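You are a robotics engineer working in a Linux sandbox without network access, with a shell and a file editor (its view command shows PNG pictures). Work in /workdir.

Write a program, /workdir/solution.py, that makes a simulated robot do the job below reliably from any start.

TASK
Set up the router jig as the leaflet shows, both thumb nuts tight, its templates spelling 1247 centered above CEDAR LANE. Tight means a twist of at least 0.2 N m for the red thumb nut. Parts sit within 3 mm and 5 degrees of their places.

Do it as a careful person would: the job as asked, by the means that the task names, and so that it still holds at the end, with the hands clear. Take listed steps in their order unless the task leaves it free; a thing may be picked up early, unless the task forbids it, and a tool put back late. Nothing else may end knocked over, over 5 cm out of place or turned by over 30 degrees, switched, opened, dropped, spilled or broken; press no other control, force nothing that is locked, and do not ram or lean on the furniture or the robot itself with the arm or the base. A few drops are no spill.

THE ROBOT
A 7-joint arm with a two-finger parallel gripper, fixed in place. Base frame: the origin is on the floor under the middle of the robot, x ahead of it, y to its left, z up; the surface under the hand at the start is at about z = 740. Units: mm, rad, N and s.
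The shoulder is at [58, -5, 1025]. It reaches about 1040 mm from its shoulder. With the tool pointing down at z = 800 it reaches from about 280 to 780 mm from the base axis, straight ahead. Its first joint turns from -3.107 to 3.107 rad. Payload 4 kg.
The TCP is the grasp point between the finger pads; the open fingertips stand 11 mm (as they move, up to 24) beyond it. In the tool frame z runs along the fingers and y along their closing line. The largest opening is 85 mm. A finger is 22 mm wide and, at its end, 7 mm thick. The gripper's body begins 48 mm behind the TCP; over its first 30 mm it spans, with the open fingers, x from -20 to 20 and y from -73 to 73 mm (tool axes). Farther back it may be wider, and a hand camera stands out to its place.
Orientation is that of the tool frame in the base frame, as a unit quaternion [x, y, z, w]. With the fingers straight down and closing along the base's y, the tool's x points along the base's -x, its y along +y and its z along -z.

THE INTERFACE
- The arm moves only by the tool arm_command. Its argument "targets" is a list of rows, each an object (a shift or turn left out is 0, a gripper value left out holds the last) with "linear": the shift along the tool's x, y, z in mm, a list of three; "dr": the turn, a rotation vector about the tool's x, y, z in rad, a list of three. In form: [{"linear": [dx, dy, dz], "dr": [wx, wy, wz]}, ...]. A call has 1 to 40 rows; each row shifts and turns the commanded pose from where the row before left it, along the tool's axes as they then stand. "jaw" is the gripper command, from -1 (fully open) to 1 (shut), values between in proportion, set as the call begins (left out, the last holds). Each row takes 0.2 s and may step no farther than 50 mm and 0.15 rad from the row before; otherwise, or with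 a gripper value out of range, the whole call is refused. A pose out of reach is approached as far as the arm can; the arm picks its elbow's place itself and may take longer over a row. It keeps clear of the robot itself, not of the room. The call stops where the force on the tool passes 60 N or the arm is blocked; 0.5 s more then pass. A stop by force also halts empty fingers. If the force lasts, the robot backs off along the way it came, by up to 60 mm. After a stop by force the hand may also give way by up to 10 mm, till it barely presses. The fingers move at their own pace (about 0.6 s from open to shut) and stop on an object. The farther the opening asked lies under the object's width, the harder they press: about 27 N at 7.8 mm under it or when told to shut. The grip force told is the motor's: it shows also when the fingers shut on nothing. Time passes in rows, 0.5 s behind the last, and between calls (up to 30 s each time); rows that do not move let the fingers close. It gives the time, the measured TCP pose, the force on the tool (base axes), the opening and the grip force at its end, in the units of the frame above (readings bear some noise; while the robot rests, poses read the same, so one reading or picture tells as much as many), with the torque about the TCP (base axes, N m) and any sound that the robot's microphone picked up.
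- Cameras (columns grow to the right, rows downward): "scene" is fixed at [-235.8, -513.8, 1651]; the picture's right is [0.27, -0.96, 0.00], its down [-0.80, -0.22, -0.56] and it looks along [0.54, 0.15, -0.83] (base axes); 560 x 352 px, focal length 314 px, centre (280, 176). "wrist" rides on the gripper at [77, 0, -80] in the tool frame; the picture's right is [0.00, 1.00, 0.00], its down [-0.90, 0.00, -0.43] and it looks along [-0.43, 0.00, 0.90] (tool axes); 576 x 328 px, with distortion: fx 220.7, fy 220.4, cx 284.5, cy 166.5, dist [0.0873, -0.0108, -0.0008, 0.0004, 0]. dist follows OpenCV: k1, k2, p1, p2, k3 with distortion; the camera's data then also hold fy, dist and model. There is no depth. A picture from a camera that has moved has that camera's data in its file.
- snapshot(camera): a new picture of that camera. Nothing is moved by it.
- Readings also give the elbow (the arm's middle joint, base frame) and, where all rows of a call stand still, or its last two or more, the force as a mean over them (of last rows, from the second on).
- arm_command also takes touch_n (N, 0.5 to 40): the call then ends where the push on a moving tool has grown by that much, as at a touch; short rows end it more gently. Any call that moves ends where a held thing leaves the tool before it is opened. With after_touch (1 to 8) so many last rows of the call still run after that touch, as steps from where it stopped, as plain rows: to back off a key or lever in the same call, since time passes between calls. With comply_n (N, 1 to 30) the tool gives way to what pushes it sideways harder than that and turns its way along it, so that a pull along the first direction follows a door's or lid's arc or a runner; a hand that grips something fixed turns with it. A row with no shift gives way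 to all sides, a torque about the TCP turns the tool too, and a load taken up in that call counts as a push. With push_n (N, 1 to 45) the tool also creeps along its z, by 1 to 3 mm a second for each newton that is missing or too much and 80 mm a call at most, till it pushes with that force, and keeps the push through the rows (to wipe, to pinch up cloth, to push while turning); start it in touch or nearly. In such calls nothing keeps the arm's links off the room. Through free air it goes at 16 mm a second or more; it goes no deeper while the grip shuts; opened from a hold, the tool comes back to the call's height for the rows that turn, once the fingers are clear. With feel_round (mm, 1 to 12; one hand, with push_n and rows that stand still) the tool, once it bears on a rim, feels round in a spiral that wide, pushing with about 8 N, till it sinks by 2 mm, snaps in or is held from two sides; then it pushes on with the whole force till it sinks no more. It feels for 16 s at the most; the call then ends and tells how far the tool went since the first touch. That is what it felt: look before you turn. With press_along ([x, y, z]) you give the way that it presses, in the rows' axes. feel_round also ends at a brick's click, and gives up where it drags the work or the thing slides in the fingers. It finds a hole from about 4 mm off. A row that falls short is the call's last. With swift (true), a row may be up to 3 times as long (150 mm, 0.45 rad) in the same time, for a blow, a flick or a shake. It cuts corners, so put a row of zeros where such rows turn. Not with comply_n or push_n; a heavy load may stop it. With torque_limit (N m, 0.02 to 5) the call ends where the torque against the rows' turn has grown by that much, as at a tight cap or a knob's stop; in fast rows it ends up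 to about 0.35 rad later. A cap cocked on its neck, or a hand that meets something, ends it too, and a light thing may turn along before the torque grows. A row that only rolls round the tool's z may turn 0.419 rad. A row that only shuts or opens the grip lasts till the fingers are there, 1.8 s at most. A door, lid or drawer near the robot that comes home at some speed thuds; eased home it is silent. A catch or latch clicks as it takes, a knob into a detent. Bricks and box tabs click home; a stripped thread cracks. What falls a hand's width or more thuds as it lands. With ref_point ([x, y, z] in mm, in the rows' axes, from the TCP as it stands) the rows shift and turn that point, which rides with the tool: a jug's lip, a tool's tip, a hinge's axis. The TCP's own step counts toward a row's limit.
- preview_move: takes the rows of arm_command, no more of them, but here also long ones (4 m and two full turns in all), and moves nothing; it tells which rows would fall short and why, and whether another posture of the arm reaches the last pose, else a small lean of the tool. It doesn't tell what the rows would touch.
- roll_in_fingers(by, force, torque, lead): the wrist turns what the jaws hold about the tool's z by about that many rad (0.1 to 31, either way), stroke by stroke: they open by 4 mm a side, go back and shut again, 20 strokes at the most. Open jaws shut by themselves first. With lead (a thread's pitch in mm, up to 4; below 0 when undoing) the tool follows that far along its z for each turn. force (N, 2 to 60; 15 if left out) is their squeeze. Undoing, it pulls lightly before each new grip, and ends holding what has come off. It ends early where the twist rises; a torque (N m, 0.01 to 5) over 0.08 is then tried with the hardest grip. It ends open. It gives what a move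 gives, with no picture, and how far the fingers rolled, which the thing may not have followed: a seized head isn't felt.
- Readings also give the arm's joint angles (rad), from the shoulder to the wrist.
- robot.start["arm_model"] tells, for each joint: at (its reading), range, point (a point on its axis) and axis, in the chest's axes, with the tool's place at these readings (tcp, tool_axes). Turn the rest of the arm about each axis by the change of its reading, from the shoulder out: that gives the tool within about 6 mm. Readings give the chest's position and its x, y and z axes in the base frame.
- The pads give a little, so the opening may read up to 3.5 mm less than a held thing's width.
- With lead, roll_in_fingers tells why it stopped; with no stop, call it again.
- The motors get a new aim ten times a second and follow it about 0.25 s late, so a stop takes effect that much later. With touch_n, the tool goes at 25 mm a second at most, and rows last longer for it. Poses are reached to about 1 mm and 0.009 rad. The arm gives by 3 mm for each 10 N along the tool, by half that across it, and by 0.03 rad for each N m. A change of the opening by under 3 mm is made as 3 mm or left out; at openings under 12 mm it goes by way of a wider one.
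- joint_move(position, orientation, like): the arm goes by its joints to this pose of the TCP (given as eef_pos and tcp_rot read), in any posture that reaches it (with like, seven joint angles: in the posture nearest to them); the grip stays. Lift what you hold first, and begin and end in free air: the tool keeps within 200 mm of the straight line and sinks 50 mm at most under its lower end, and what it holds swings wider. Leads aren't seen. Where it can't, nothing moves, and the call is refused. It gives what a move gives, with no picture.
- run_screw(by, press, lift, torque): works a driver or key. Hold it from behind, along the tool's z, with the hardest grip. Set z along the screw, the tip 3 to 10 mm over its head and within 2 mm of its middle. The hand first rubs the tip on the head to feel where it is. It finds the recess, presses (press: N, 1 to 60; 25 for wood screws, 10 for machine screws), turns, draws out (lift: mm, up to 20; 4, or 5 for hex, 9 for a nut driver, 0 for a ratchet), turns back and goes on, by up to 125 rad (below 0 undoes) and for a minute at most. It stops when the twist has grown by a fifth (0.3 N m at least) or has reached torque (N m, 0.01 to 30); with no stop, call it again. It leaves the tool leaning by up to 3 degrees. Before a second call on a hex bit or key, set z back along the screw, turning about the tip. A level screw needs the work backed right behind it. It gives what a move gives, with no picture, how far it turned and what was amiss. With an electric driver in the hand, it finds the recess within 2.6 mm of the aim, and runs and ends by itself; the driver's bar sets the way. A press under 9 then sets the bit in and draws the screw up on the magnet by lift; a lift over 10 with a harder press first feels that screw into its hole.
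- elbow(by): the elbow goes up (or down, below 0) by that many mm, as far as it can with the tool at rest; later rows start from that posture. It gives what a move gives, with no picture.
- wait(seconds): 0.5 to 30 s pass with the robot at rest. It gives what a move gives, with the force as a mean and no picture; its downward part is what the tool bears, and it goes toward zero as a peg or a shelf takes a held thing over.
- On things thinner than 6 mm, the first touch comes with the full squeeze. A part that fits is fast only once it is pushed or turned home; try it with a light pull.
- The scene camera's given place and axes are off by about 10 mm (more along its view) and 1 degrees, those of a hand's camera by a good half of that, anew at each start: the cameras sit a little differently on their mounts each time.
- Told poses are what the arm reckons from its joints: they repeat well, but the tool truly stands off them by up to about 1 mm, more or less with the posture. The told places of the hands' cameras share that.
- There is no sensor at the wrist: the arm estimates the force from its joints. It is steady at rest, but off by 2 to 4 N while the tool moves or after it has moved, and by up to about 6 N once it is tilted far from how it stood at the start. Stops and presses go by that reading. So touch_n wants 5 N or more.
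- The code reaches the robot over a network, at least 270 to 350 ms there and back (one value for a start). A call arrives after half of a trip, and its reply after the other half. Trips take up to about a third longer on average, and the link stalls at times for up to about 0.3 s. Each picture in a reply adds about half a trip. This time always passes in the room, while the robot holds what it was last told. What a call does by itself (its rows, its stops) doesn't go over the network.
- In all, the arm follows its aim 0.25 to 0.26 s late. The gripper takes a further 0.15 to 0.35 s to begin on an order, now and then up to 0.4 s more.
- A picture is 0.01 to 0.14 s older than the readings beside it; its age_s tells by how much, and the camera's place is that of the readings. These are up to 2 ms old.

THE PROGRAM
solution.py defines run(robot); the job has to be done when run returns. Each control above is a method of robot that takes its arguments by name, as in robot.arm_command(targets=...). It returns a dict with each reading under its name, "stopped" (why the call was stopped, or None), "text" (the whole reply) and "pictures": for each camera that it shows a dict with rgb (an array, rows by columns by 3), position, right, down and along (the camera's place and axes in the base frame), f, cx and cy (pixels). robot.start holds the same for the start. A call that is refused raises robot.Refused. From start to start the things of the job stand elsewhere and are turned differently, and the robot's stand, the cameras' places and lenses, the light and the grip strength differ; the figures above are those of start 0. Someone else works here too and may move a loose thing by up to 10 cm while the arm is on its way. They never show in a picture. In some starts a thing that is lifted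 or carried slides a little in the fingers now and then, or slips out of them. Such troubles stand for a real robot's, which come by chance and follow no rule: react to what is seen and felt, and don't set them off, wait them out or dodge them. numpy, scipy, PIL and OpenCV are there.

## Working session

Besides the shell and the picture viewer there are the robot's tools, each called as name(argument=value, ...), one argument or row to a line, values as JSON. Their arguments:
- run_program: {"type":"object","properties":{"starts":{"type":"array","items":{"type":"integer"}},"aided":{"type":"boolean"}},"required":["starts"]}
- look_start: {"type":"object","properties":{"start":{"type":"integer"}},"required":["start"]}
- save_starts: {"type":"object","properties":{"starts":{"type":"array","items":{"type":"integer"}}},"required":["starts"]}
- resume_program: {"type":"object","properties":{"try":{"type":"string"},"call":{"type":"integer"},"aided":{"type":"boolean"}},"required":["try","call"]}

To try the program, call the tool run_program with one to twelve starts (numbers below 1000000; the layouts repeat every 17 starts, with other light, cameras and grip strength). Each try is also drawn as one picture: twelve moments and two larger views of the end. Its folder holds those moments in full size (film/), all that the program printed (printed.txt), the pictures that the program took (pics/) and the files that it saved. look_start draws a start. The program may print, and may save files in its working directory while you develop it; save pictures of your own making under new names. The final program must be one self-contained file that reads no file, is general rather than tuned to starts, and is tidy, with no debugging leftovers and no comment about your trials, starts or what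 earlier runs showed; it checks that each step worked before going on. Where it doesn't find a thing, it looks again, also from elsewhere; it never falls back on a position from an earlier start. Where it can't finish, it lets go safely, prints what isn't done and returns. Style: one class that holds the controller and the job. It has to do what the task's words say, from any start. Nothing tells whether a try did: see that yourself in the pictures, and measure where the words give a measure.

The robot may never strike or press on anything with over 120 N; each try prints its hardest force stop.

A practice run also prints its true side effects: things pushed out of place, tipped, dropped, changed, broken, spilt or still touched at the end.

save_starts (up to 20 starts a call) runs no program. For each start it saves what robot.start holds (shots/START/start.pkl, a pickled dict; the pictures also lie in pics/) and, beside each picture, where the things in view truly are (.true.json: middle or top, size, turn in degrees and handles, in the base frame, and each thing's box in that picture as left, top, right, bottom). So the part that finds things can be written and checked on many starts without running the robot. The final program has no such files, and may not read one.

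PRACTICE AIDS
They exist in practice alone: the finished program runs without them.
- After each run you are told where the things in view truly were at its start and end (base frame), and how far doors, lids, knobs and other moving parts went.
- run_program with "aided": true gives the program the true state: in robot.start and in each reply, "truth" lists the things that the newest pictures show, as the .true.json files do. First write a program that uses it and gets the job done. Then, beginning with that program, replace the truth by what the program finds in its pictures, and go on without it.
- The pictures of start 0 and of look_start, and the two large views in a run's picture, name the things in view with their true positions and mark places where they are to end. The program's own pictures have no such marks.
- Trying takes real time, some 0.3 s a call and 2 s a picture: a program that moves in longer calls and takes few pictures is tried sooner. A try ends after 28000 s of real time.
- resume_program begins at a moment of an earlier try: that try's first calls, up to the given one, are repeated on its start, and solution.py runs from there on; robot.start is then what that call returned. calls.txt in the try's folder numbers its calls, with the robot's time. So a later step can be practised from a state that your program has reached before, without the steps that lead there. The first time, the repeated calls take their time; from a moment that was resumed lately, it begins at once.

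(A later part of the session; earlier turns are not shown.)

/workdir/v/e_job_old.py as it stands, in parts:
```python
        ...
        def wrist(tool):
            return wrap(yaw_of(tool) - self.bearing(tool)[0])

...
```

```bash
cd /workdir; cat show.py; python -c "
import cv2,glob,numpy as np,show
ims=[]
for s in [455,458,459,461,462,463,464,465,466,467,468]:
    im=cv2.imread(f'runs/051_start{s}/film.png')
    f=sorted(glob.glob(f'runs/051_start{s}/pics/*wrist.png'))
    print(s,len(f),f[-1], sorted(glob.glob(f'runs/051_start{s}/film/*'))[-1])
"; wc -l src/*.py
```

```text
import pickle,cv2,numpy as np,sys
def sheet(ims,cols,out):
    h=max(i.shape[0] for i in ims);w=max(i.shape[1] for i in ims)
    ims=[cv2.copyMakeBorder(i,0,h-i.shape[0],0,w-i.shape[1],0) for i in ims]
    while len(ims)%cols: ims.append(ims[0]*0)
    im=np.vstack([np.hstack(ims[i:i+cols]) for i in range(0,len(ims),cols)]); k=min(1,1800/max(im.shape))
    cv2.imwrite(out,cv2.resize(im,None,fx=k,fy=k,interpolation=cv2.INTER_AREA))
if __name__=='__main__':
    S=pickle.load(open(sys.argv[1]+'/shots.pkl','rb')); sc=float(sys.argv[2]); cols=int(sys.argv[3])
    ims=[]
    for i in map(int,sys.argv[4:]):
        im=cv2.resize(S[i]['rgb'][:,:,::-1],None,fx=sc,fy=sc,interpolation=cv2.INTER_CUBIC); cv2.putText(im,str(i)+' '+str(S[i].get('tag','')),(5,22),0,0.7,(0,255,255),2); ims.append(im)
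    sheet(ims,cols,'v/a.png')
def row(ims,out='v/a.png',h=800):
    ims=[np.ascontiguousarray(np.rot90(i)) if i.shape[1]>i.shape[0] else i for i in ims]
    sheet([np.hstack([cv2.resize(i,(int(i.shape[1]*h/i.shape[0]),h),interpolation=cv2.INTER_AREA) for i in ims])],1,out)
def crops(items,cols,size=(120,120),zoom=4,out='v/a.png'):
    """items: (run, call, centre px or None)"""
    from harness import records
    ims=[]; C={}
    for run,n,px in items:
        if run not in C: C[run]=(records('/workdir/runs/'+run),int(open('/workdir/runs/%s/log.txt'%run).read().split('#')[1].split()[0])-1)
        R,first=C[run]; im=np.ascontiguousarray(np.array(R[n-first][2]['pictures']['wrist']['rgb'])[:,:,::-1])
        if px is not None: im=cv2.getRectSubPix(im,size,tuple(map(float,px)))
        im=cv2.resize(im,None,fx=zoom,fy=zoom,interpolation=cv2.INTER_CUBIC); cv2.putText(im,'%s %d'%(run[9:],n),(5,22),0,0.7,(0,255,255),2); ims.append(im)
    sheet(ims,cols,out)
def overlay(j,v,kind,pose,zoom=3,pad=25):
    import job
    from job import carry,inverse
    eye=inverse(inverse(j.eye(v))@pose)[:3,3]; E=job.edges_in_view(kind,eye,pose); P=carry(pose,E[:,:3]); px=j.project(v,P)[j.in_sight(v,P)]
    lo=np.maximum(px.min(0)-pad,0).astype(int); hi=(px.max(0)+pad).astype(int)
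    im=np.clip(v.image[lo[1]:hi[1],lo[0]:hi[0],::-1],0,255); im=(255*(im/255)**0.6).astype(np.uint8)
    im=cv2.resize(im,None,fx=zoom,fy=zoom,interpolation=cv2.INTER_CUBIC)
    for p in (px-lo+0.5)*zoom-0.5: cv2.circle(im,(int(p[0]*16),int(p[1]*16)),12,(0,255,0),-1,cv2.LINE_AA,4)
    return im
455 168 runs/051_start455/pics/701_wrist.png runs/051_start455/film/11_1718s.png
458 254 runs/051_start458/pics/949_wrist.png runs/051_start458/film/11_2219s.png
459 178 runs/051_start459/pics/716_wrist.png runs/051_start459/film/11_1795s.png
461 227 runs/051_start461/pics/847_wrist.png runs/051_start461/film/11_1978s.png
462 205 runs/051_start462/pics/764_wrist.png runs/051_start462/film/11_1875s.png
463 171 runs/051_start463/pics/688_wrist.png runs/051_start463/film/11_1773s.png
464 172 runs/051_start464/pics/716_wrist.png runs/051_start464/film/11_1751s.png
465 210 runs/051_start465/pics/816_wrist.png runs/051_start465/film/11_2014s.png
466 197 runs/051_start466/pics/766_wrist.png runs/051_start466/film/11_1835s.png
467 165 runs/051_start467/pics/698_wrist.png runs/051_start467/film/11_1893s.png
468 179 runs/051_start468/pics/692_wrist.png runs/051_start468/film/11_1744s.png
  476 src/a_head.py
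   24 src/b_init.py
  452 src/c_vision.py
  277 src/d_move.py
  397 src/e_job.py
    4 src/z_run.py
 1630 total
```

```bash
cd /workdir; cat src/a_head.py src/b_init.py src/z_run.py
```

```text
"""Set up the router letter jig: rails, clamp bars, thumb nuts, then 1247 above CEDAR LANE.

Poses are 4 x 4 matrices in mm. A part's frame lies in the middle of its top face, with z up and y
along the line on which it is gripped. The jig's frame lies in the middle of the bed, level with the
tops of its end blocks, with x along the writing and y toward the leaflet.
"""
from contextlib import suppress
from functools import lru_cache
from itertools import product
from types import SimpleNamespace as Record

import cv2
import numpy as np
from scipy.optimize import least_squares
from scipy.spatial.transform import Rotation

# The words, each with its row (1 is nearer the leaflet) and its first column.
WORDS = (("1247", 1, 3), ("CEDAR", -1, 0), ("LANE", -1, 6))

THICK, RAIL_TOP = 10.0, 11.0  # rails, bars and templates are equally thick
POST_X, POST_Y, STUD_TOP, DOWEL_TOP, BOARD_WIDTH = 205.0, 60.0, 33.0, 20.0, 148.0
PIN_Y, PIN_HEIGHT, PIN_PITCH = 17.0, 7.0, 36.0
COLUMNS = PIN_PITCH * (np.arange(10) - 4.5)
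NUT_RADIUS, NUT_HEIGHT, THREAD_PITCH, THREAD_LENGTH = 12.5, 15.0, 1.0, 6.0
TABLE_Z, JIG_HEIGHT, MAT_HEIGHT = 740.0, 38.0, 8.0
JIG_BODY = [((-230, -95, -JIG_HEIGHT), (230, 95, -20)), ((-184, -76, -20), (184, 76, 0)),  # base, board and end blocks
            ((-226, -85, -20), (-184, 85, 0)), ((184, -85, -20), (226, 85, 0))]

GRIP_DEPTH = 8.5  # of the fingertips under a part's top
CRUISE = STUD_TOP + 14  # the hand and what it holds travel this high over the jig
HOVER = 40.0  # the hand takes its last look from this far short of a grip
NEAR, FAR = 160.0, 260.0  # heights of the camera for close and for wide views
TOUCH, TIGHT = 6.0, 0.4  # N, N m
SLACK = 2.0  # a part is felt to be seated up to this far over its place
FIRM_DEPTH = 5.0  # a shallower grip only serves to draw a part to a better place
DETOUR = 8.0  # the cost of a grip with which a part can only be set aside
LEANS = (-0.5, 0.95)  # how far the hand can lean just over the bench, camera down and camera up
MOST_ROLL = 0.7  # how far it can roll sideways there
STROKE = (-0.5, np.pi / 2 - 0.5)  # the hand's leans before and after it gives a template a quarter turn
SPAN = 540.0  # the hand stays this near the middle of the jig: furniture may stand past the mats
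WIDE_OPEN = 85.0
LEVEL = (20, 20, 3, .0003, .01, .1)  # how far off the pose of something that lies level may be


def shape(size, tint, faces=((0, 0),), thick=THICK, holes=(), bore=0.0, pegs=(), peg_tint=-.5, wall_tint=.5):
    """A kind of thing: level faces of that size, with holes, and round pegs (x, y, foot, top, radius, rounding).

    A tint is a mix of R, G, B in which a face or peg stands out from what lies behind it, or a face from its walls.
    """
    return Record(size=size, tint=np.reshape(tint, (-1, 3)).astype(float), faces=faces, thick=thick, holes=holes,
                  bore=bore, pegs=np.reshape(pegs, (-1, 6)).astype(float), peg_tint=peg_tint, wall_tint=wall_tint)


GREY, PIN_HOLES = [(-1.5, 0, 1.5), (-.25, -.25, -.25), (.15, .15, .15)], [(0, -21.5), (0, 21.5)]
SHAPES = {
    "bed": shape((452, 170), (1, 0, -1), thick=JIG_HEIGHT, peg_tint=(-1, 0, 1),
                 pegs=[(x, y, 10, DOWEL_TOP if y else STUD_TOP, 3, 1)
                       for x in (-POST_X, POST_X) for y in (-POST_Y, 0, POST_Y)]),
    "wide rail": shape((440, 43), (-.4, 0, 1), holes=[(-POST_X, 0), (POST_X, 0)], bore=3.5,
                       pegs=[(x, y, 0, PIN_HEIGHT, 2, 2) for x in COLUMNS for y in (-PIN_Y, PIN_Y)]),
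    "narrow rail": shape((440, 14), (-.4, 0, 1), holes=[(-POST_X, 0), (POST_X, 0)], bore=3.5,
                         pegs=[(x, 0, 0, PIN_HEIGHT, 2, 2) for x in COLUMNS]),
    "clamp bar": shape((150, 24), GREY, holes=[(-POST_Y, 0), (0, 0), (POST_Y, 0)], bore=3.3),
    "thumb nut": shape((2 * NUT_RADIUS,) * 2, (0, 0, 0), faces=(), thick=NUT_HEIGHT, holes=[(0, 0)], bore=3,
                       pegs=[(0, 0, -9.5, 0, NUT_RADIUS, 1), (0, 0, -NUT_HEIGHT, -9.5, 7.5, 0)], peg_tint=(1, -1, 0)),
    "digit": shape((34, 54), (-1, 0, 1), holes=PIN_HOLES, bore=2.5),
    "letter": shape((34, 54), (1, 0, -1), holes=PIN_HOLES, bore=2.5),
    "back": shape((34, 54), GREY, holes=PIN_HOLES, bore=2.5, wall_tint=1.5 * np.eye(3)),  # a template, face down
}
RAILS, TEMPLATES = ("wide rail", "narrow rail"), ("digit", "letter", "back")
STOCK = {"wide rail": 1, "narrow rail": 2, "clamp bar": 2, "thumb nut": 2}
RIM, HOLE, PEG = range(3)  # the sorts of edge

# The strokes cut into the templates, as runs of x, y in mm.
GLYPHS = {
    "1": [(3.5, 13, 3.5, -13), (2.5, 12, -3, 6.5)],
    "2": [(-6.5, 10.5, -3, 12, 2, 12, 5.5, 9.5, 6.2, 5, 4, 0, -6.5, -11.7, 6.5, -11.7)],
    "4": [(4.5, 13, 4.5, -13), (-1, 7.5, -7.8, -5.3, -1, -5.5), (5, -5.5, 7.8, -5.5)],
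    "5": [(5, 12, -5, 12, -6.2, 0), (-1.5, 2, 2, 1.5, 5.5, -1.5, 6.2, -6, 4, -10.5, -1, -12, -6.3, -10.3)],
    "7": [(-6.5, 12, 6, 12, -3.5, -13)],
    "A": [(-9.2, -13, 0, 12.5, 9.2, -13), (-1.2, -6.2, 1.2, -6.2)],
    "C": [(-.7, 11.7, -3, 10.5, -6, 6, -7, 0, -6, -6, -3, -10.5, -.7, -11.7), (4.2, 11.5, 6.5, 10.3),
          (4.2, -11.5, 6.5, -10.3)],
    "D": [(-8.7, 13, -8.7, -13), (-3, 12, 2, 11.5, 6.5, 8, 8.8, 2, 8.8, -2, 6.5, -8, 2, -11.5, -3, -12)],
    "E": [(-6.2, 13, -6.2, -13), (-.5, 12, 6, 12), (-.5, 0, 5, 0), (-.5, -12, 6, -12)],
    "L": [(-6.2, 13, -6.2, -11.7, 6.5, -11.7)],
    "M": [(-9.5, -13, -9.5, 13), (-8, 12, -2.3, -6.5), (2.3, -6.5, 8, 12), (9.5, 13, 9.5, -13)],
    "N": [(-7.5, 13, -7.5, -13), (-1.9, 5.5, 6.5, -12), (7.5, 13, 7.5, -13)],
    "R": [(-7, 13, -7, -13), (-1.2, 12, 2, 11.5, 5.3, 8.5, 5.8, 4, 3.5, -.5, -1.2, -2), (0, -2, 6.5, -13)],
}


class Failed(Exception):
    """A step that did not work."""


# ---------------------------------------------------------------------------------------- geometry

def frame(position=(0, 0, 0), turn=(0, 0, 0)):
    """A pose from a position and a rotation vector or matrix."""
    pose = np.eye(4)
    turn = np.array(turn, float)
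    pose[:3, :3] = turn if turn.ndim == 2 else cv2.Rodrigues(turn)[0]
    pose[:3, 3] = position
    return pose


def flat(x=0.0, y=0.0, z=0.0, yaw=0.0):
    return frame((x, y, z), (0, 0, yaw))


def inverse(pose):
    return frame(-pose[:3, 3] @ pose[:3, :3], pose[:3, :3].T)


def carry(pose, points):
    return np.asarray(points, float) @ pose[:3, :3].T + pose[:3, 3]


def turn_of(pose):
    return Rotation.from_matrix(pose[:3, :3]).as_rotvec()


def nudged(pose, shift=(0, 0, 0), turn=(0, 0, 0)):
    """The pose shifted along, and turned in place about, the base's axes."""
    return frame(pose[:3, 3] + shift, frame(turn=turn)[:3, :3] @ pose[:3, :3])


def yaw_of(pose):
    return np.arctan2(pose[1, 0], pose[0, 0])


def gap(pose, other):
    return norm(pose[:3, 3] - other[:3, 3])


def wrap(angle):
    return (angle + np.pi) % (2 * np.pi) - np.pi


def norm(vectors):
    return np.linalg.norm(vectors, axis=-1)


def squared_up(axes):
    """The rotation nearest to three rounded axes."""
    u, _, vt = np.linalg.svd(np.array(axes, float).T)
    return u @ vt


def grid(xs, ys, z=0.0):
    x, y = np.meshgrid(xs, ys)
    return np.stack([x, y, np.full_like(x, z, dtype=float)], -1)


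def ring(centre, radius, count):
    """Points on a level circle, and their outward normals."""
    angles = np.arange(count) * 2 * np.pi / count
    normals = np.stack([np.cos(angles), np.sin(angles), 0 * angles], -1)
    return np.array([*centre, 0.0]) + radius * normals, normals


def between(start, end, pace=20.0):
    """Poses on the straight way to the end, a row apart."""
    shift, turn = end[:3, 3] - start[:3, 3], turn_of(end @ inverse(start))
    count = int(max(norm(shift) / pace, norm(turn) / 0.14)) + 1
    return [nudged(start, part * shift, part * turn) for part in np.arange(1, count + 1) / count]


def route(*corners):
    """Rows from corner to corner, with a row of rest at each; legs too short to matter are left out."""
    rows = []
    for corner in corners[1:]:
        start = rows[-1] if rows else corners[0]
        if gap(start, corner) > 2:
            rows += between(start, corner) + [corner]
    return rows


def skin(box, spacing):
    """Points on the faces of a box that is given by two corners."""
    axes = [np.linspace(low, high, int((high - low) / spacing) + 2) for low, high in zip(*box)]
    points = np.stack(np.meshgrid(*axes), -1).reshape(-1, 3)
    return points[np.any((points == box[0]) | (points == box[1]), 1)]


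# ------------------------------------------------------------------------------------------ shapes

def face_edges(kind):
    """The level edges of a thing, clear of its corners: rows of point, outward normal and sort."""
    form, rows = SHAPES[kind], []
    for middle in form.faces:
        for axis, side in product((0, 1), (-1, 1)):
            reach, normal = form.size[1 - axis] / 2 - 3, side * np.eye(3)[axis]
            places = np.linspace(-reach, reach, int(4 * reach ** 0.6))
            if kind == "bed" and axis == 1:  # between the end blocks lies the narrower work board
                rows += [[x, side * BOARD_WIDTH / 2, 0, *normal, RIM] for x in np.linspace(-178, 178, 90)]
                places = np.add.outer((-POST_X, POST_X), np.linspace(-16, 16, 20)).ravel()
            rows += [[*((*middle, 0) + normal * form.size[axis] / 2 + place * np.eye(3)[1 - axis]), *normal, RIM]
                     for place in places]
    for middle in form.holes:
        rows += [[*point, *-normal, HOLE] for point, normal in zip(*ring(middle, form.bore, 16))]
    return np.array(rows)


def peg_outline(peg, eye):
    """The outline of a round peg as seen from the eye: rows of point, outward normal and sort."""
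    x, y, foot, top, radius, rounding = peg
    points, normals = ring((x, y), radius, int(4 + 4 * radius))
    facing, rows = np.sum((eye - points) * normals, 1), []
    for z, up, bevel in ((top, 1, rounding), (foot, -1, 0)):
        outward = normals * abs(eye[2] - z) + np.outer(np.abs(facing), (0, 0, up))
        outward /= norm(outward)[:, None]
        rim = points + (0, 0, z) + bevel * (outward - normals - (0, 0, up))
        rows += list(np.c_[rim, outward, np.full(len(rim), PEG)][(facing > 0) != ((eye[2] - z) * up > 0)])
    away = np.array([x - eye[0], y - eye[1]])
    if norm(away) > 2 * radius:
        for side, z in product((-1, 1), np.linspace(foot, top - rounding, 5)[1:-1]):
            angle = np.arctan2(away[1], away[0]) + side * np.arccos(-radius / norm(away))
            cos, sin = np.cos(angle), np.sin(angle)
            rows.append([x + radius * cos, y + radius * sin, z, cos, sin, 0, PEG])
    return np.reshape(rows, (-1, 7))


def upper_edges(kind, pose):
    """The long edges of what faces upward on a rail or bar that has rolled: rows of point, outward normal and sort."""
    length, width = SHAPES[kind].size
    return np.array([[x, side * width / 2, (up - 1) * THICK / 2 - 0.01, 0, 0.7 * side, 0.7 * up, RIM]
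                     for side, up in product((-1, 1), (-1, 1)) if (side * pose[2, 1] > 0.5) != (up * pose[2, 2] > 0.5)
                     for x in np.linspace(3 - length / 2, length / 2 - 3, 90)])


def edges_in_view(kind, eye, pose):
    """The edges of a thing that show well from the eye: rows of point, outward normal and sort."""
    def steep(edges, reach):
        return edges[norm(edges[:, :3] - eye) < reach]

    pegs = SHAPES[kind].pegs
    outlines = [peg_outline(peg, eye) for peg in pegs]
    if kind in RAILS and on_edge(pose):
        holes = steep(EDGES[kind][EDGES[kind][:, 6] == HOLE], 1.7 * eye[2])
        return steep(np.vstack([upper_edges(kind, pose), holes, *outlines]), 1.7 * eye @ pose[2, :3])
    if kind != "thumb nut":
        edges = steep(np.vstack([EDGES[kind], *outlines]), 1.7 * eye[2])
        if kind == "clamp bar":  # its walls look like its top, so the foot of a wall in view stands in for the rim
            edges[(edges[:, 6] == RIM) & (np.sum((eye - edges[:, :3]) * edges[:, 3:6], 1) > 0), 2] = -THICK
        return edges
    rows = [steep(EDGES[kind], 3 * eye[2]), steep(EDGES[kind] - NUT_HEIGHT * np.eye(7)[2], -3 * eye[2])]
    for outline, (_, _, foot, top, radius, _) in zip(outlines, pegs[::-1]):  # knob and collar hide each other
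        rays = outline[:, :3] + np.arange(-30, 30)[:, None, None] * (outline[:, :3] - eye) / norm(eye)
        hidden = (norm(rays[..., :2]) < radius + 1) & (rays[..., 2] > foot - 0.5) & (rays[..., 2] < top + 0.5)
        rows.append(outline[~hidden.any(0)])
    return np.vstack(rows)


def solid_boxes(kind):
    """Boxes, as two corners each, that hold a thing's body and then its pegs."""
    form = SHAPES[kind]
    x, y = np.divide(form.size, 2)
    return np.array((JIG_BODY if kind == "bed" else [((-x, -y, -form.thick), (x, y, 0))])
                    + [((x - r, y - r, min(foot, 0)), (x + r, y + r, top)) for x, y, foot, top, r, _ in form.pegs])


def has_colour(kind, colours):
    """Which of the colours may be those of such a part."""
    red, green, blue = np.moveaxis(colours, -1, 0)
    if kind == "thumb nut":
        return (red > 1.1 * green + 20) & (np.abs(green - blue) < 0.2 * (red - green))
    if kind in ("digit", "letter"):
        warmth = (red - blue) / (colours.max(-1) + 1)
        return warmth < -0.15 if kind == "digit" else warmth > 0.3
    return np.ptp(colours, axis=-1) < 0.25 * (colours.max(-1) + 10)


def lightness(kind, colours):
    """A measure in which a part's top is lighter than its holes; the holes in a grey back show their colour."""
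    return colours.min(-1) if kind == "back" else colours.max(-1)


def on_edge(pose):
    """Whether a part has rolled well over about its length."""
    return abs(pose[2, 1]) > 0.5


def holes_of(part):
    return carry(part.pose, [(*hole, 0) for hole in SHAPES[part.kind].holes])


def corners_of(part):
    return carry(part.pose, list(product(*BOXES[part.kind][0].T)))


def distance_from(part, points):
    """The least distance from a thing to those of the points that come near it."""
    local, boxes = carry(inverse(part.pose), points), BOXES[part.kind]
    local = local[np.all((local > boxes[:, 0].min(0) - 6) & (local < boxes[:, 1].max(0) + 6), 1), None]
    return np.maximum(boxes[:, 0] - local, local - boxes[:, 1]).max(-1).min(initial=np.inf)


def levelled(kind, pose):
    """The pose without any slope of under 3 mm across the part, and along which of x and y that leaves it level."""
    if kind == "thumb nut":
        pose = pose @ flat(yaw=np.arctan2(-pose[2, 1], -pose[2, 0]))
    level = (np.abs(pose[2, :2]) * SHAPES[kind].size < 3) & (abs(pose[2, 2]) > 0.8)
    x, y = pose[2, :2] * level * np.sign(pose[2, 2])
    return pose @ frame(turn=(-y, x, 0)), level


def between_pads(grip, kind, share=1.0):
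    """A part's pose in the tool frame, brought by that share to where the two pads square and centre it."""
    side = grip[:3, np.abs(grip[1, :3]).argmax()]
    turn = np.cross(side, (0, np.sign(side[1]), 0))
    if kind == "thumb nut":
        turn = grip[1, 2] * np.cross((0, 1, 0), grip[:3, 2])
    grip = nudged(grip, turn=share * turn)
    return nudged(grip, (0, -share * carry(grip, (0, 0, -THICK / 2))[1], 0))


def uprighted(grip, kind):
    """A part's pose in the tool frame, turned as far as it would be left tipped when the hand sets it down."""
    if abs(grip[1, 2]) > 0.7:  # it is held by its faces, and will fall flat about its far edge
        side = np.sign(grip[2, 1])
        edge = np.array([0, side * SHAPES[kind].size[1] / 2, -THICK])
        return grip @ frame(edge, (side * (np.pi / 2 - MOST_ROLL), 0, 0)) @ frame(-edge)
    lean = np.arctan2(grip[0, 2], -grip[2, 2])
    return nudged(grip, turn=(0, lean - np.clip(lean, *LEANS), 0))


def glyph_face(strokes):
    """A template's face, 1 where it is solid, at 2 pixels a mm over x -14 .. 14 and y -25 .. 25."""
    face = np.full((408, 232), 255, np.uint8)
    for stroke in strokes:
        run = np.round(np.reshape(stroke, (-1, 2)) * 8 + (115.5, 203.5)).astype(np.int32)
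        cv2.polylines(face, [run], False, 0, 28)
    face[:97] = face[311:] = 255
    for row in (32, 376):
        cv2.circle(face, (116, row), 20, 0, -1)
    return cv2.GaussianBlur(face.astype(np.float32) / 255, (0, 0), 5)[4::4, 4::4]


def fingertip(opening):
    """How far the fingertips stand beyond the TCP."""
    return float(np.interp(opening, (0, 20, 30, 42, 55, 64, 75, 85), (24, 24, 23.5, 22.3, 20, 18, 14.8, 11)))


def hand_boxes(opening):
    """Boxes in the tool frame, as two corners each, that hold the two fingers, then their links and the palm."""
    half, tip = opening / 2, fingertip(opening)
    boxes = [((-11.3, side * (half - .3), tip - 40), (11.3, side * (half + 7.3), tip + .3)) for side in (-1, 1)]
    for side in (-1, 1):
        boxes += [((-14, side * (half + 6), tip - 45), (14, side * (half + 16), tip - 20)),
                  ((-20, side * (half + 2), -70), (20, side * (half / 2 + 58), tip - 38))]
    return np.sort(np.array(boxes + [((-20, -45, -80), (20, 45, -48))], float), axis=1)


@lru_cache(maxsize=None)
def hand_points(opening):
    """Points on the hand, its camera and the wrist, in the tool frame."""
    boxes = hand_boxes(opening)
    behind = np.array([((40, -48, -115), (102, 48, -68)), ((-48, -48, -300), (48, 48, -80))], float)
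    return np.vstack([skin(box, spacing) for some, spacing in ((boxes[:2], 3), (boxes[2:], 9), (behind, 25))
                      for box in some])


def like_turns(kind):
    """The turns about z that leave a part looking the same."""
    return (0.0,) if kind in TEMPLATES else ANY_TURN if kind == "thumb nut" else (0.0, np.pi)


def righting_grip(part, hold, width, cost=0.0):
    """A grip by which to set a part aside; the more upright the hand, and in the end the part, the better."""
    left, lean = norm(turn_of(hold @ uprighted(inverse(hold), part.kind))), norm((part.pose @ hold)[:2, 2])
    return Record(hold=hold, width=width, opening=width + 10, depth=GRIP_DEPTH, aside=True,
                  cost=DETOUR + cost + 20 * left + 4 * lean)


def nut_grips(part):
    """The ways to grip a nut that has tipped over; a leaning hand shifts till its lower corner clears the bench."""
    width, middle, up = 2 * NUT_RADIUS, carry(part.pose, (0, 0, -THICK / 2)), part.pose[:3, 2]
    height, ways = THICK / 2 * abs(up[2]) + NUT_RADIUS * norm(up[:2]), []
    turns = ANY_TURN + np.arctan2(up[1], up[0])
    for turn, lean, aside, depth in product(turns, np.linspace(*LEANS, 15), range(-9, 10, 3), (3, 0)):
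        shift = np.sign(lean) * max(aside, 11.3 + (1.2 + depth * np.cos(lean) - height) / np.sin(abs(lean)))
        tips = flat(*middle, turn) @ FINGERS_DOWN @ frame(turn=(0, lean, 0)) @ frame((shift, 0, depth))
        hold = inverse(part.pose) @ tips @ frame((0, 0, -fingertip(width)))
        if abs(hold[2, 1]) < 0.55:
            ways.append(righting_grip(part, hold, width, abs(aside) / 2 + 3 - depth + 30 * hold[2, 1] ** 2))
    return ways


def edge_grips(part):
    """The ways to grip a rail or bar by the two faces of the long edge that is uppermost."""
    edge, ways = frame((0, 0, -THICK / 2), (-np.sign(part.pose[2, 1]) * np.pi / 2, 0, 0)), []
    breadth = SHAPES[part.kind].size[1]
    depths = {6, 8, min(breadth - 6, 12)}
    for turn, lean, roll, shift, depth in product((0, np.pi), (0, .3), np.arange(-3, 4) * 0.2, range(-3, 4), depths):
        tips = edge @ frame((0, 0, (breadth - depth) / 2), (roll, 0, 0)) @ flat(0, shift, -depth / 2, turn)
        hold = tips @ FINGERS_DOWN @ frame(turn=(0, lean, 0)) @ frame((0, 0, -fingertip(THICK)))
        play = distance_from(part, carry(part.pose @ hold, hand_points(THICK + 10)))
        ways.append(righting_grip(part, hold, THICK, 3 * max(0.0, 2.5 - play) + 4 * abs(roll) - depth))
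    return ways


def pin_grips(part):
    """The ways to lift a rail by the middle two pins of a row; a leaning hand takes them with its lower corner."""
    width, ways = PIN_PITCH + 4, []
    slants = [(0, shift) for shift in (0, 4, -4, 8, -8)] + [(lean, 7 * np.sign(lean)) for lean in (.3, -.3, .6, -.6)]
    for row, turn, (lean, shift) in product(set(SHAPES[part.kind].pegs[:, 1]), ANY_TURN[3::6], slants):
        tips = flat(0, row, 1.2 + (11.3 - abs(shift)) * np.sin(abs(lean)), turn) @ FINGERS_DOWN
        hold = tips @ frame(turn=(0, lean, 0)) @ frame((shift, 0, -fingertip(width)))
        ways.append(righting_grip(part, hold, width, 0.1 * abs(shift) + 6 * abs(lean)))
    return ways


def leaning(height, lean):
    """The tool's pose on a template, with the fingertips about that high over what it lies on."""
    tips = flat(z=height - THICK + 1.7) @ FINGERS_DOWN @ frame(turn=(0, lean, 0))
    return tips @ frame((0, 0, -fingertip(SHAPES["back"].size[1])))


def grip_on(part, choice):
    """A choice of grip worked out: the tool's pose on the part, as deep as what the part lies on allows."""
    form = SHAPES[part.kind]
    width = form.size[not choice.across]
    opening = round(width * np.cos(choice.roll) + THICK * np.sin(abs(choice.roll))) + 2 * choice.play
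    axes = flat(z=-THICK / 2, yaw=choice.turn) @ frame((choice.shift, 0, 0), (choice.roll, 0, 0))
    hand = FINGERS_DOWN @ frame(turn=(0, choice.lean, 0)) @ frame((0, 0, -fingertip(width)))
    tips = np.array([carry(axes @ hand, list(product((-11.3, 11.3), (side * width / 2, side * (opening / 2 + 7.3)),
                                                     [fingertip(width)]))) for side in (-1, 1)])
    under = np.clip(tips, *BOXES[part.kind][0]) * (1, 1, 0) - (0, 0, form.thick)
    depth = -tips[:, ::2, 2].min(1).max()
    lift = max(depth - GRIP_DEPTH, 1.2 + ((under - tips) @ part.pose[2, :3]).max())
    return Record(hold=axes @ flat(z=lift) @ hand, width=width, opening=opening, depth=depth - lift,
                  aside=choice.across or depth - lift < FIRM_DEPTH or part.kind == "back",
                  cost=choice.cost + DETOUR * (depth - lift < FIRM_DEPTH))


def grip_choices(kind):
    """The ways to grip a part that lies right side up.

    The hand turns about the part's z, leans about its closing line, rolls about its own x, shifts along
    the part, and opens by some play on either side. A template may also be gripped across, to set it aside.
    """
    turns = ANY_TURN[::3] if kind in TEMPLATES else like_turns(kind)
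    shifts = (0, 3, -3, 6, -6, 9, -9) if kind in TEMPLATES else (0, 12, -12, 24, -24) if kind == "clamp bar" else (0,)
    rolls = (0, .04, -.04, .08, -.08) if kind in TEMPLATES else np.arange(-6, 7) * 0.05
    choices = [Record(turn=turn, lean=lean, roll=roll, shift=shift, play=play,
                      across=kind in TEMPLATES and abs(np.sin(turn)) > 0.5)
               for turn, lean, roll, shift, play in product(turns, (0, .2, -.2, .35, .5, .65), rolls, shifts, (4, 2))]
    for choice in choices:
        choice.cost = (8 * abs(choice.lean) + 15 * abs(choice.roll) + 0.2 * abs(choice.shift) + 0.7 * (4 - choice.play)
                       + DETOUR * choice.across)
    return choices


def ways_to_grip(part):
    if part.kind == "thumb nut" and part.pose[2, 2] < 0.85:
        return nut_grips(part)
    ways = edge_grips(part) if on_edge(part.pose) and part.kind not in TEMPLATES else []
    if ways and part.pose[2, 2] < 0.4:
        return ways
    if part.kind in RAILS:
        ways += pin_grips(part)
    return ways + [grip_on(part, choice) for choice in GRIPS[part.kind]]


HALF_TURN, ANY_TURN = flat(yaw=np.pi), np.arange(12) * np.pi / 6
ROLLS = [frame(turn=(roll, 0, 0)) for roll in (0, -.15, .15, -.3, .3)]
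GRIPS = {kind: grip_choices(kind) for kind in SHAPES}
EDGES = {kind: face_edges(kind) for kind in SHAPES}
BOXES = {kind: solid_boxes(kind) for kind in SHAPES}
FACES = {sign: glyph_face(strokes) for sign, strokes in GLYPHS.items()}
FACE_POINTS = grid(np.arange(-28, 29) / 2, np.arange(-50, 51) / 2)
FINGERS_DOWN = frame(turn=(np.pi, 0, 0))  # the tool, with the camera on the side of +x


class RouterJigJob:
    """Looks, moves and does the job."""

    def __init__(self, robot):
        self.robot = robot
        self.troubles = (Failed, robot.Refused, np.linalg.LinAlgError)
        self.state = robot.start
        self.arm = robot.start["arm_model"]
        self.chest = np.array(robot.start["chest position"])
        self.aim = self.tool()  # the commanded pose, from which the next rows start
        wrist = robot.start["pictures"]["wrist"]
        camera = frame(wrist["position"], squared_up([wrist[k] for k in ("right", "down", "along")]))
        self.mount = inverse(frame(self.state["eef_pos"], squared_up(self.arm["tool_axes"]))) @ camera
        self.mount_error = np.eye(4)  # from where the hand camera is told to be to where it is
        self.calibrated = False
        self.balance = np.ones(3, np.float32)  # the gains of red, green and blue
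        self.table = TABLE_Z
        self.jig, self.jig_in_doubt = None, False
        self.loose, self.placed = [], []
        self.vacated, self.blocked = [], []  # where parts have lain, and where the fingers got no hold
        self.doubted = None  # the part that a last look has not found
        self.lost = set()  # the signs and kinds that have gone astray, and so may lie face down or off the mats
        self.held = None  # the part in the fingers; its grip is its pose in the tool frame



def run(robot):
    RouterJigJob(robot).work()
```

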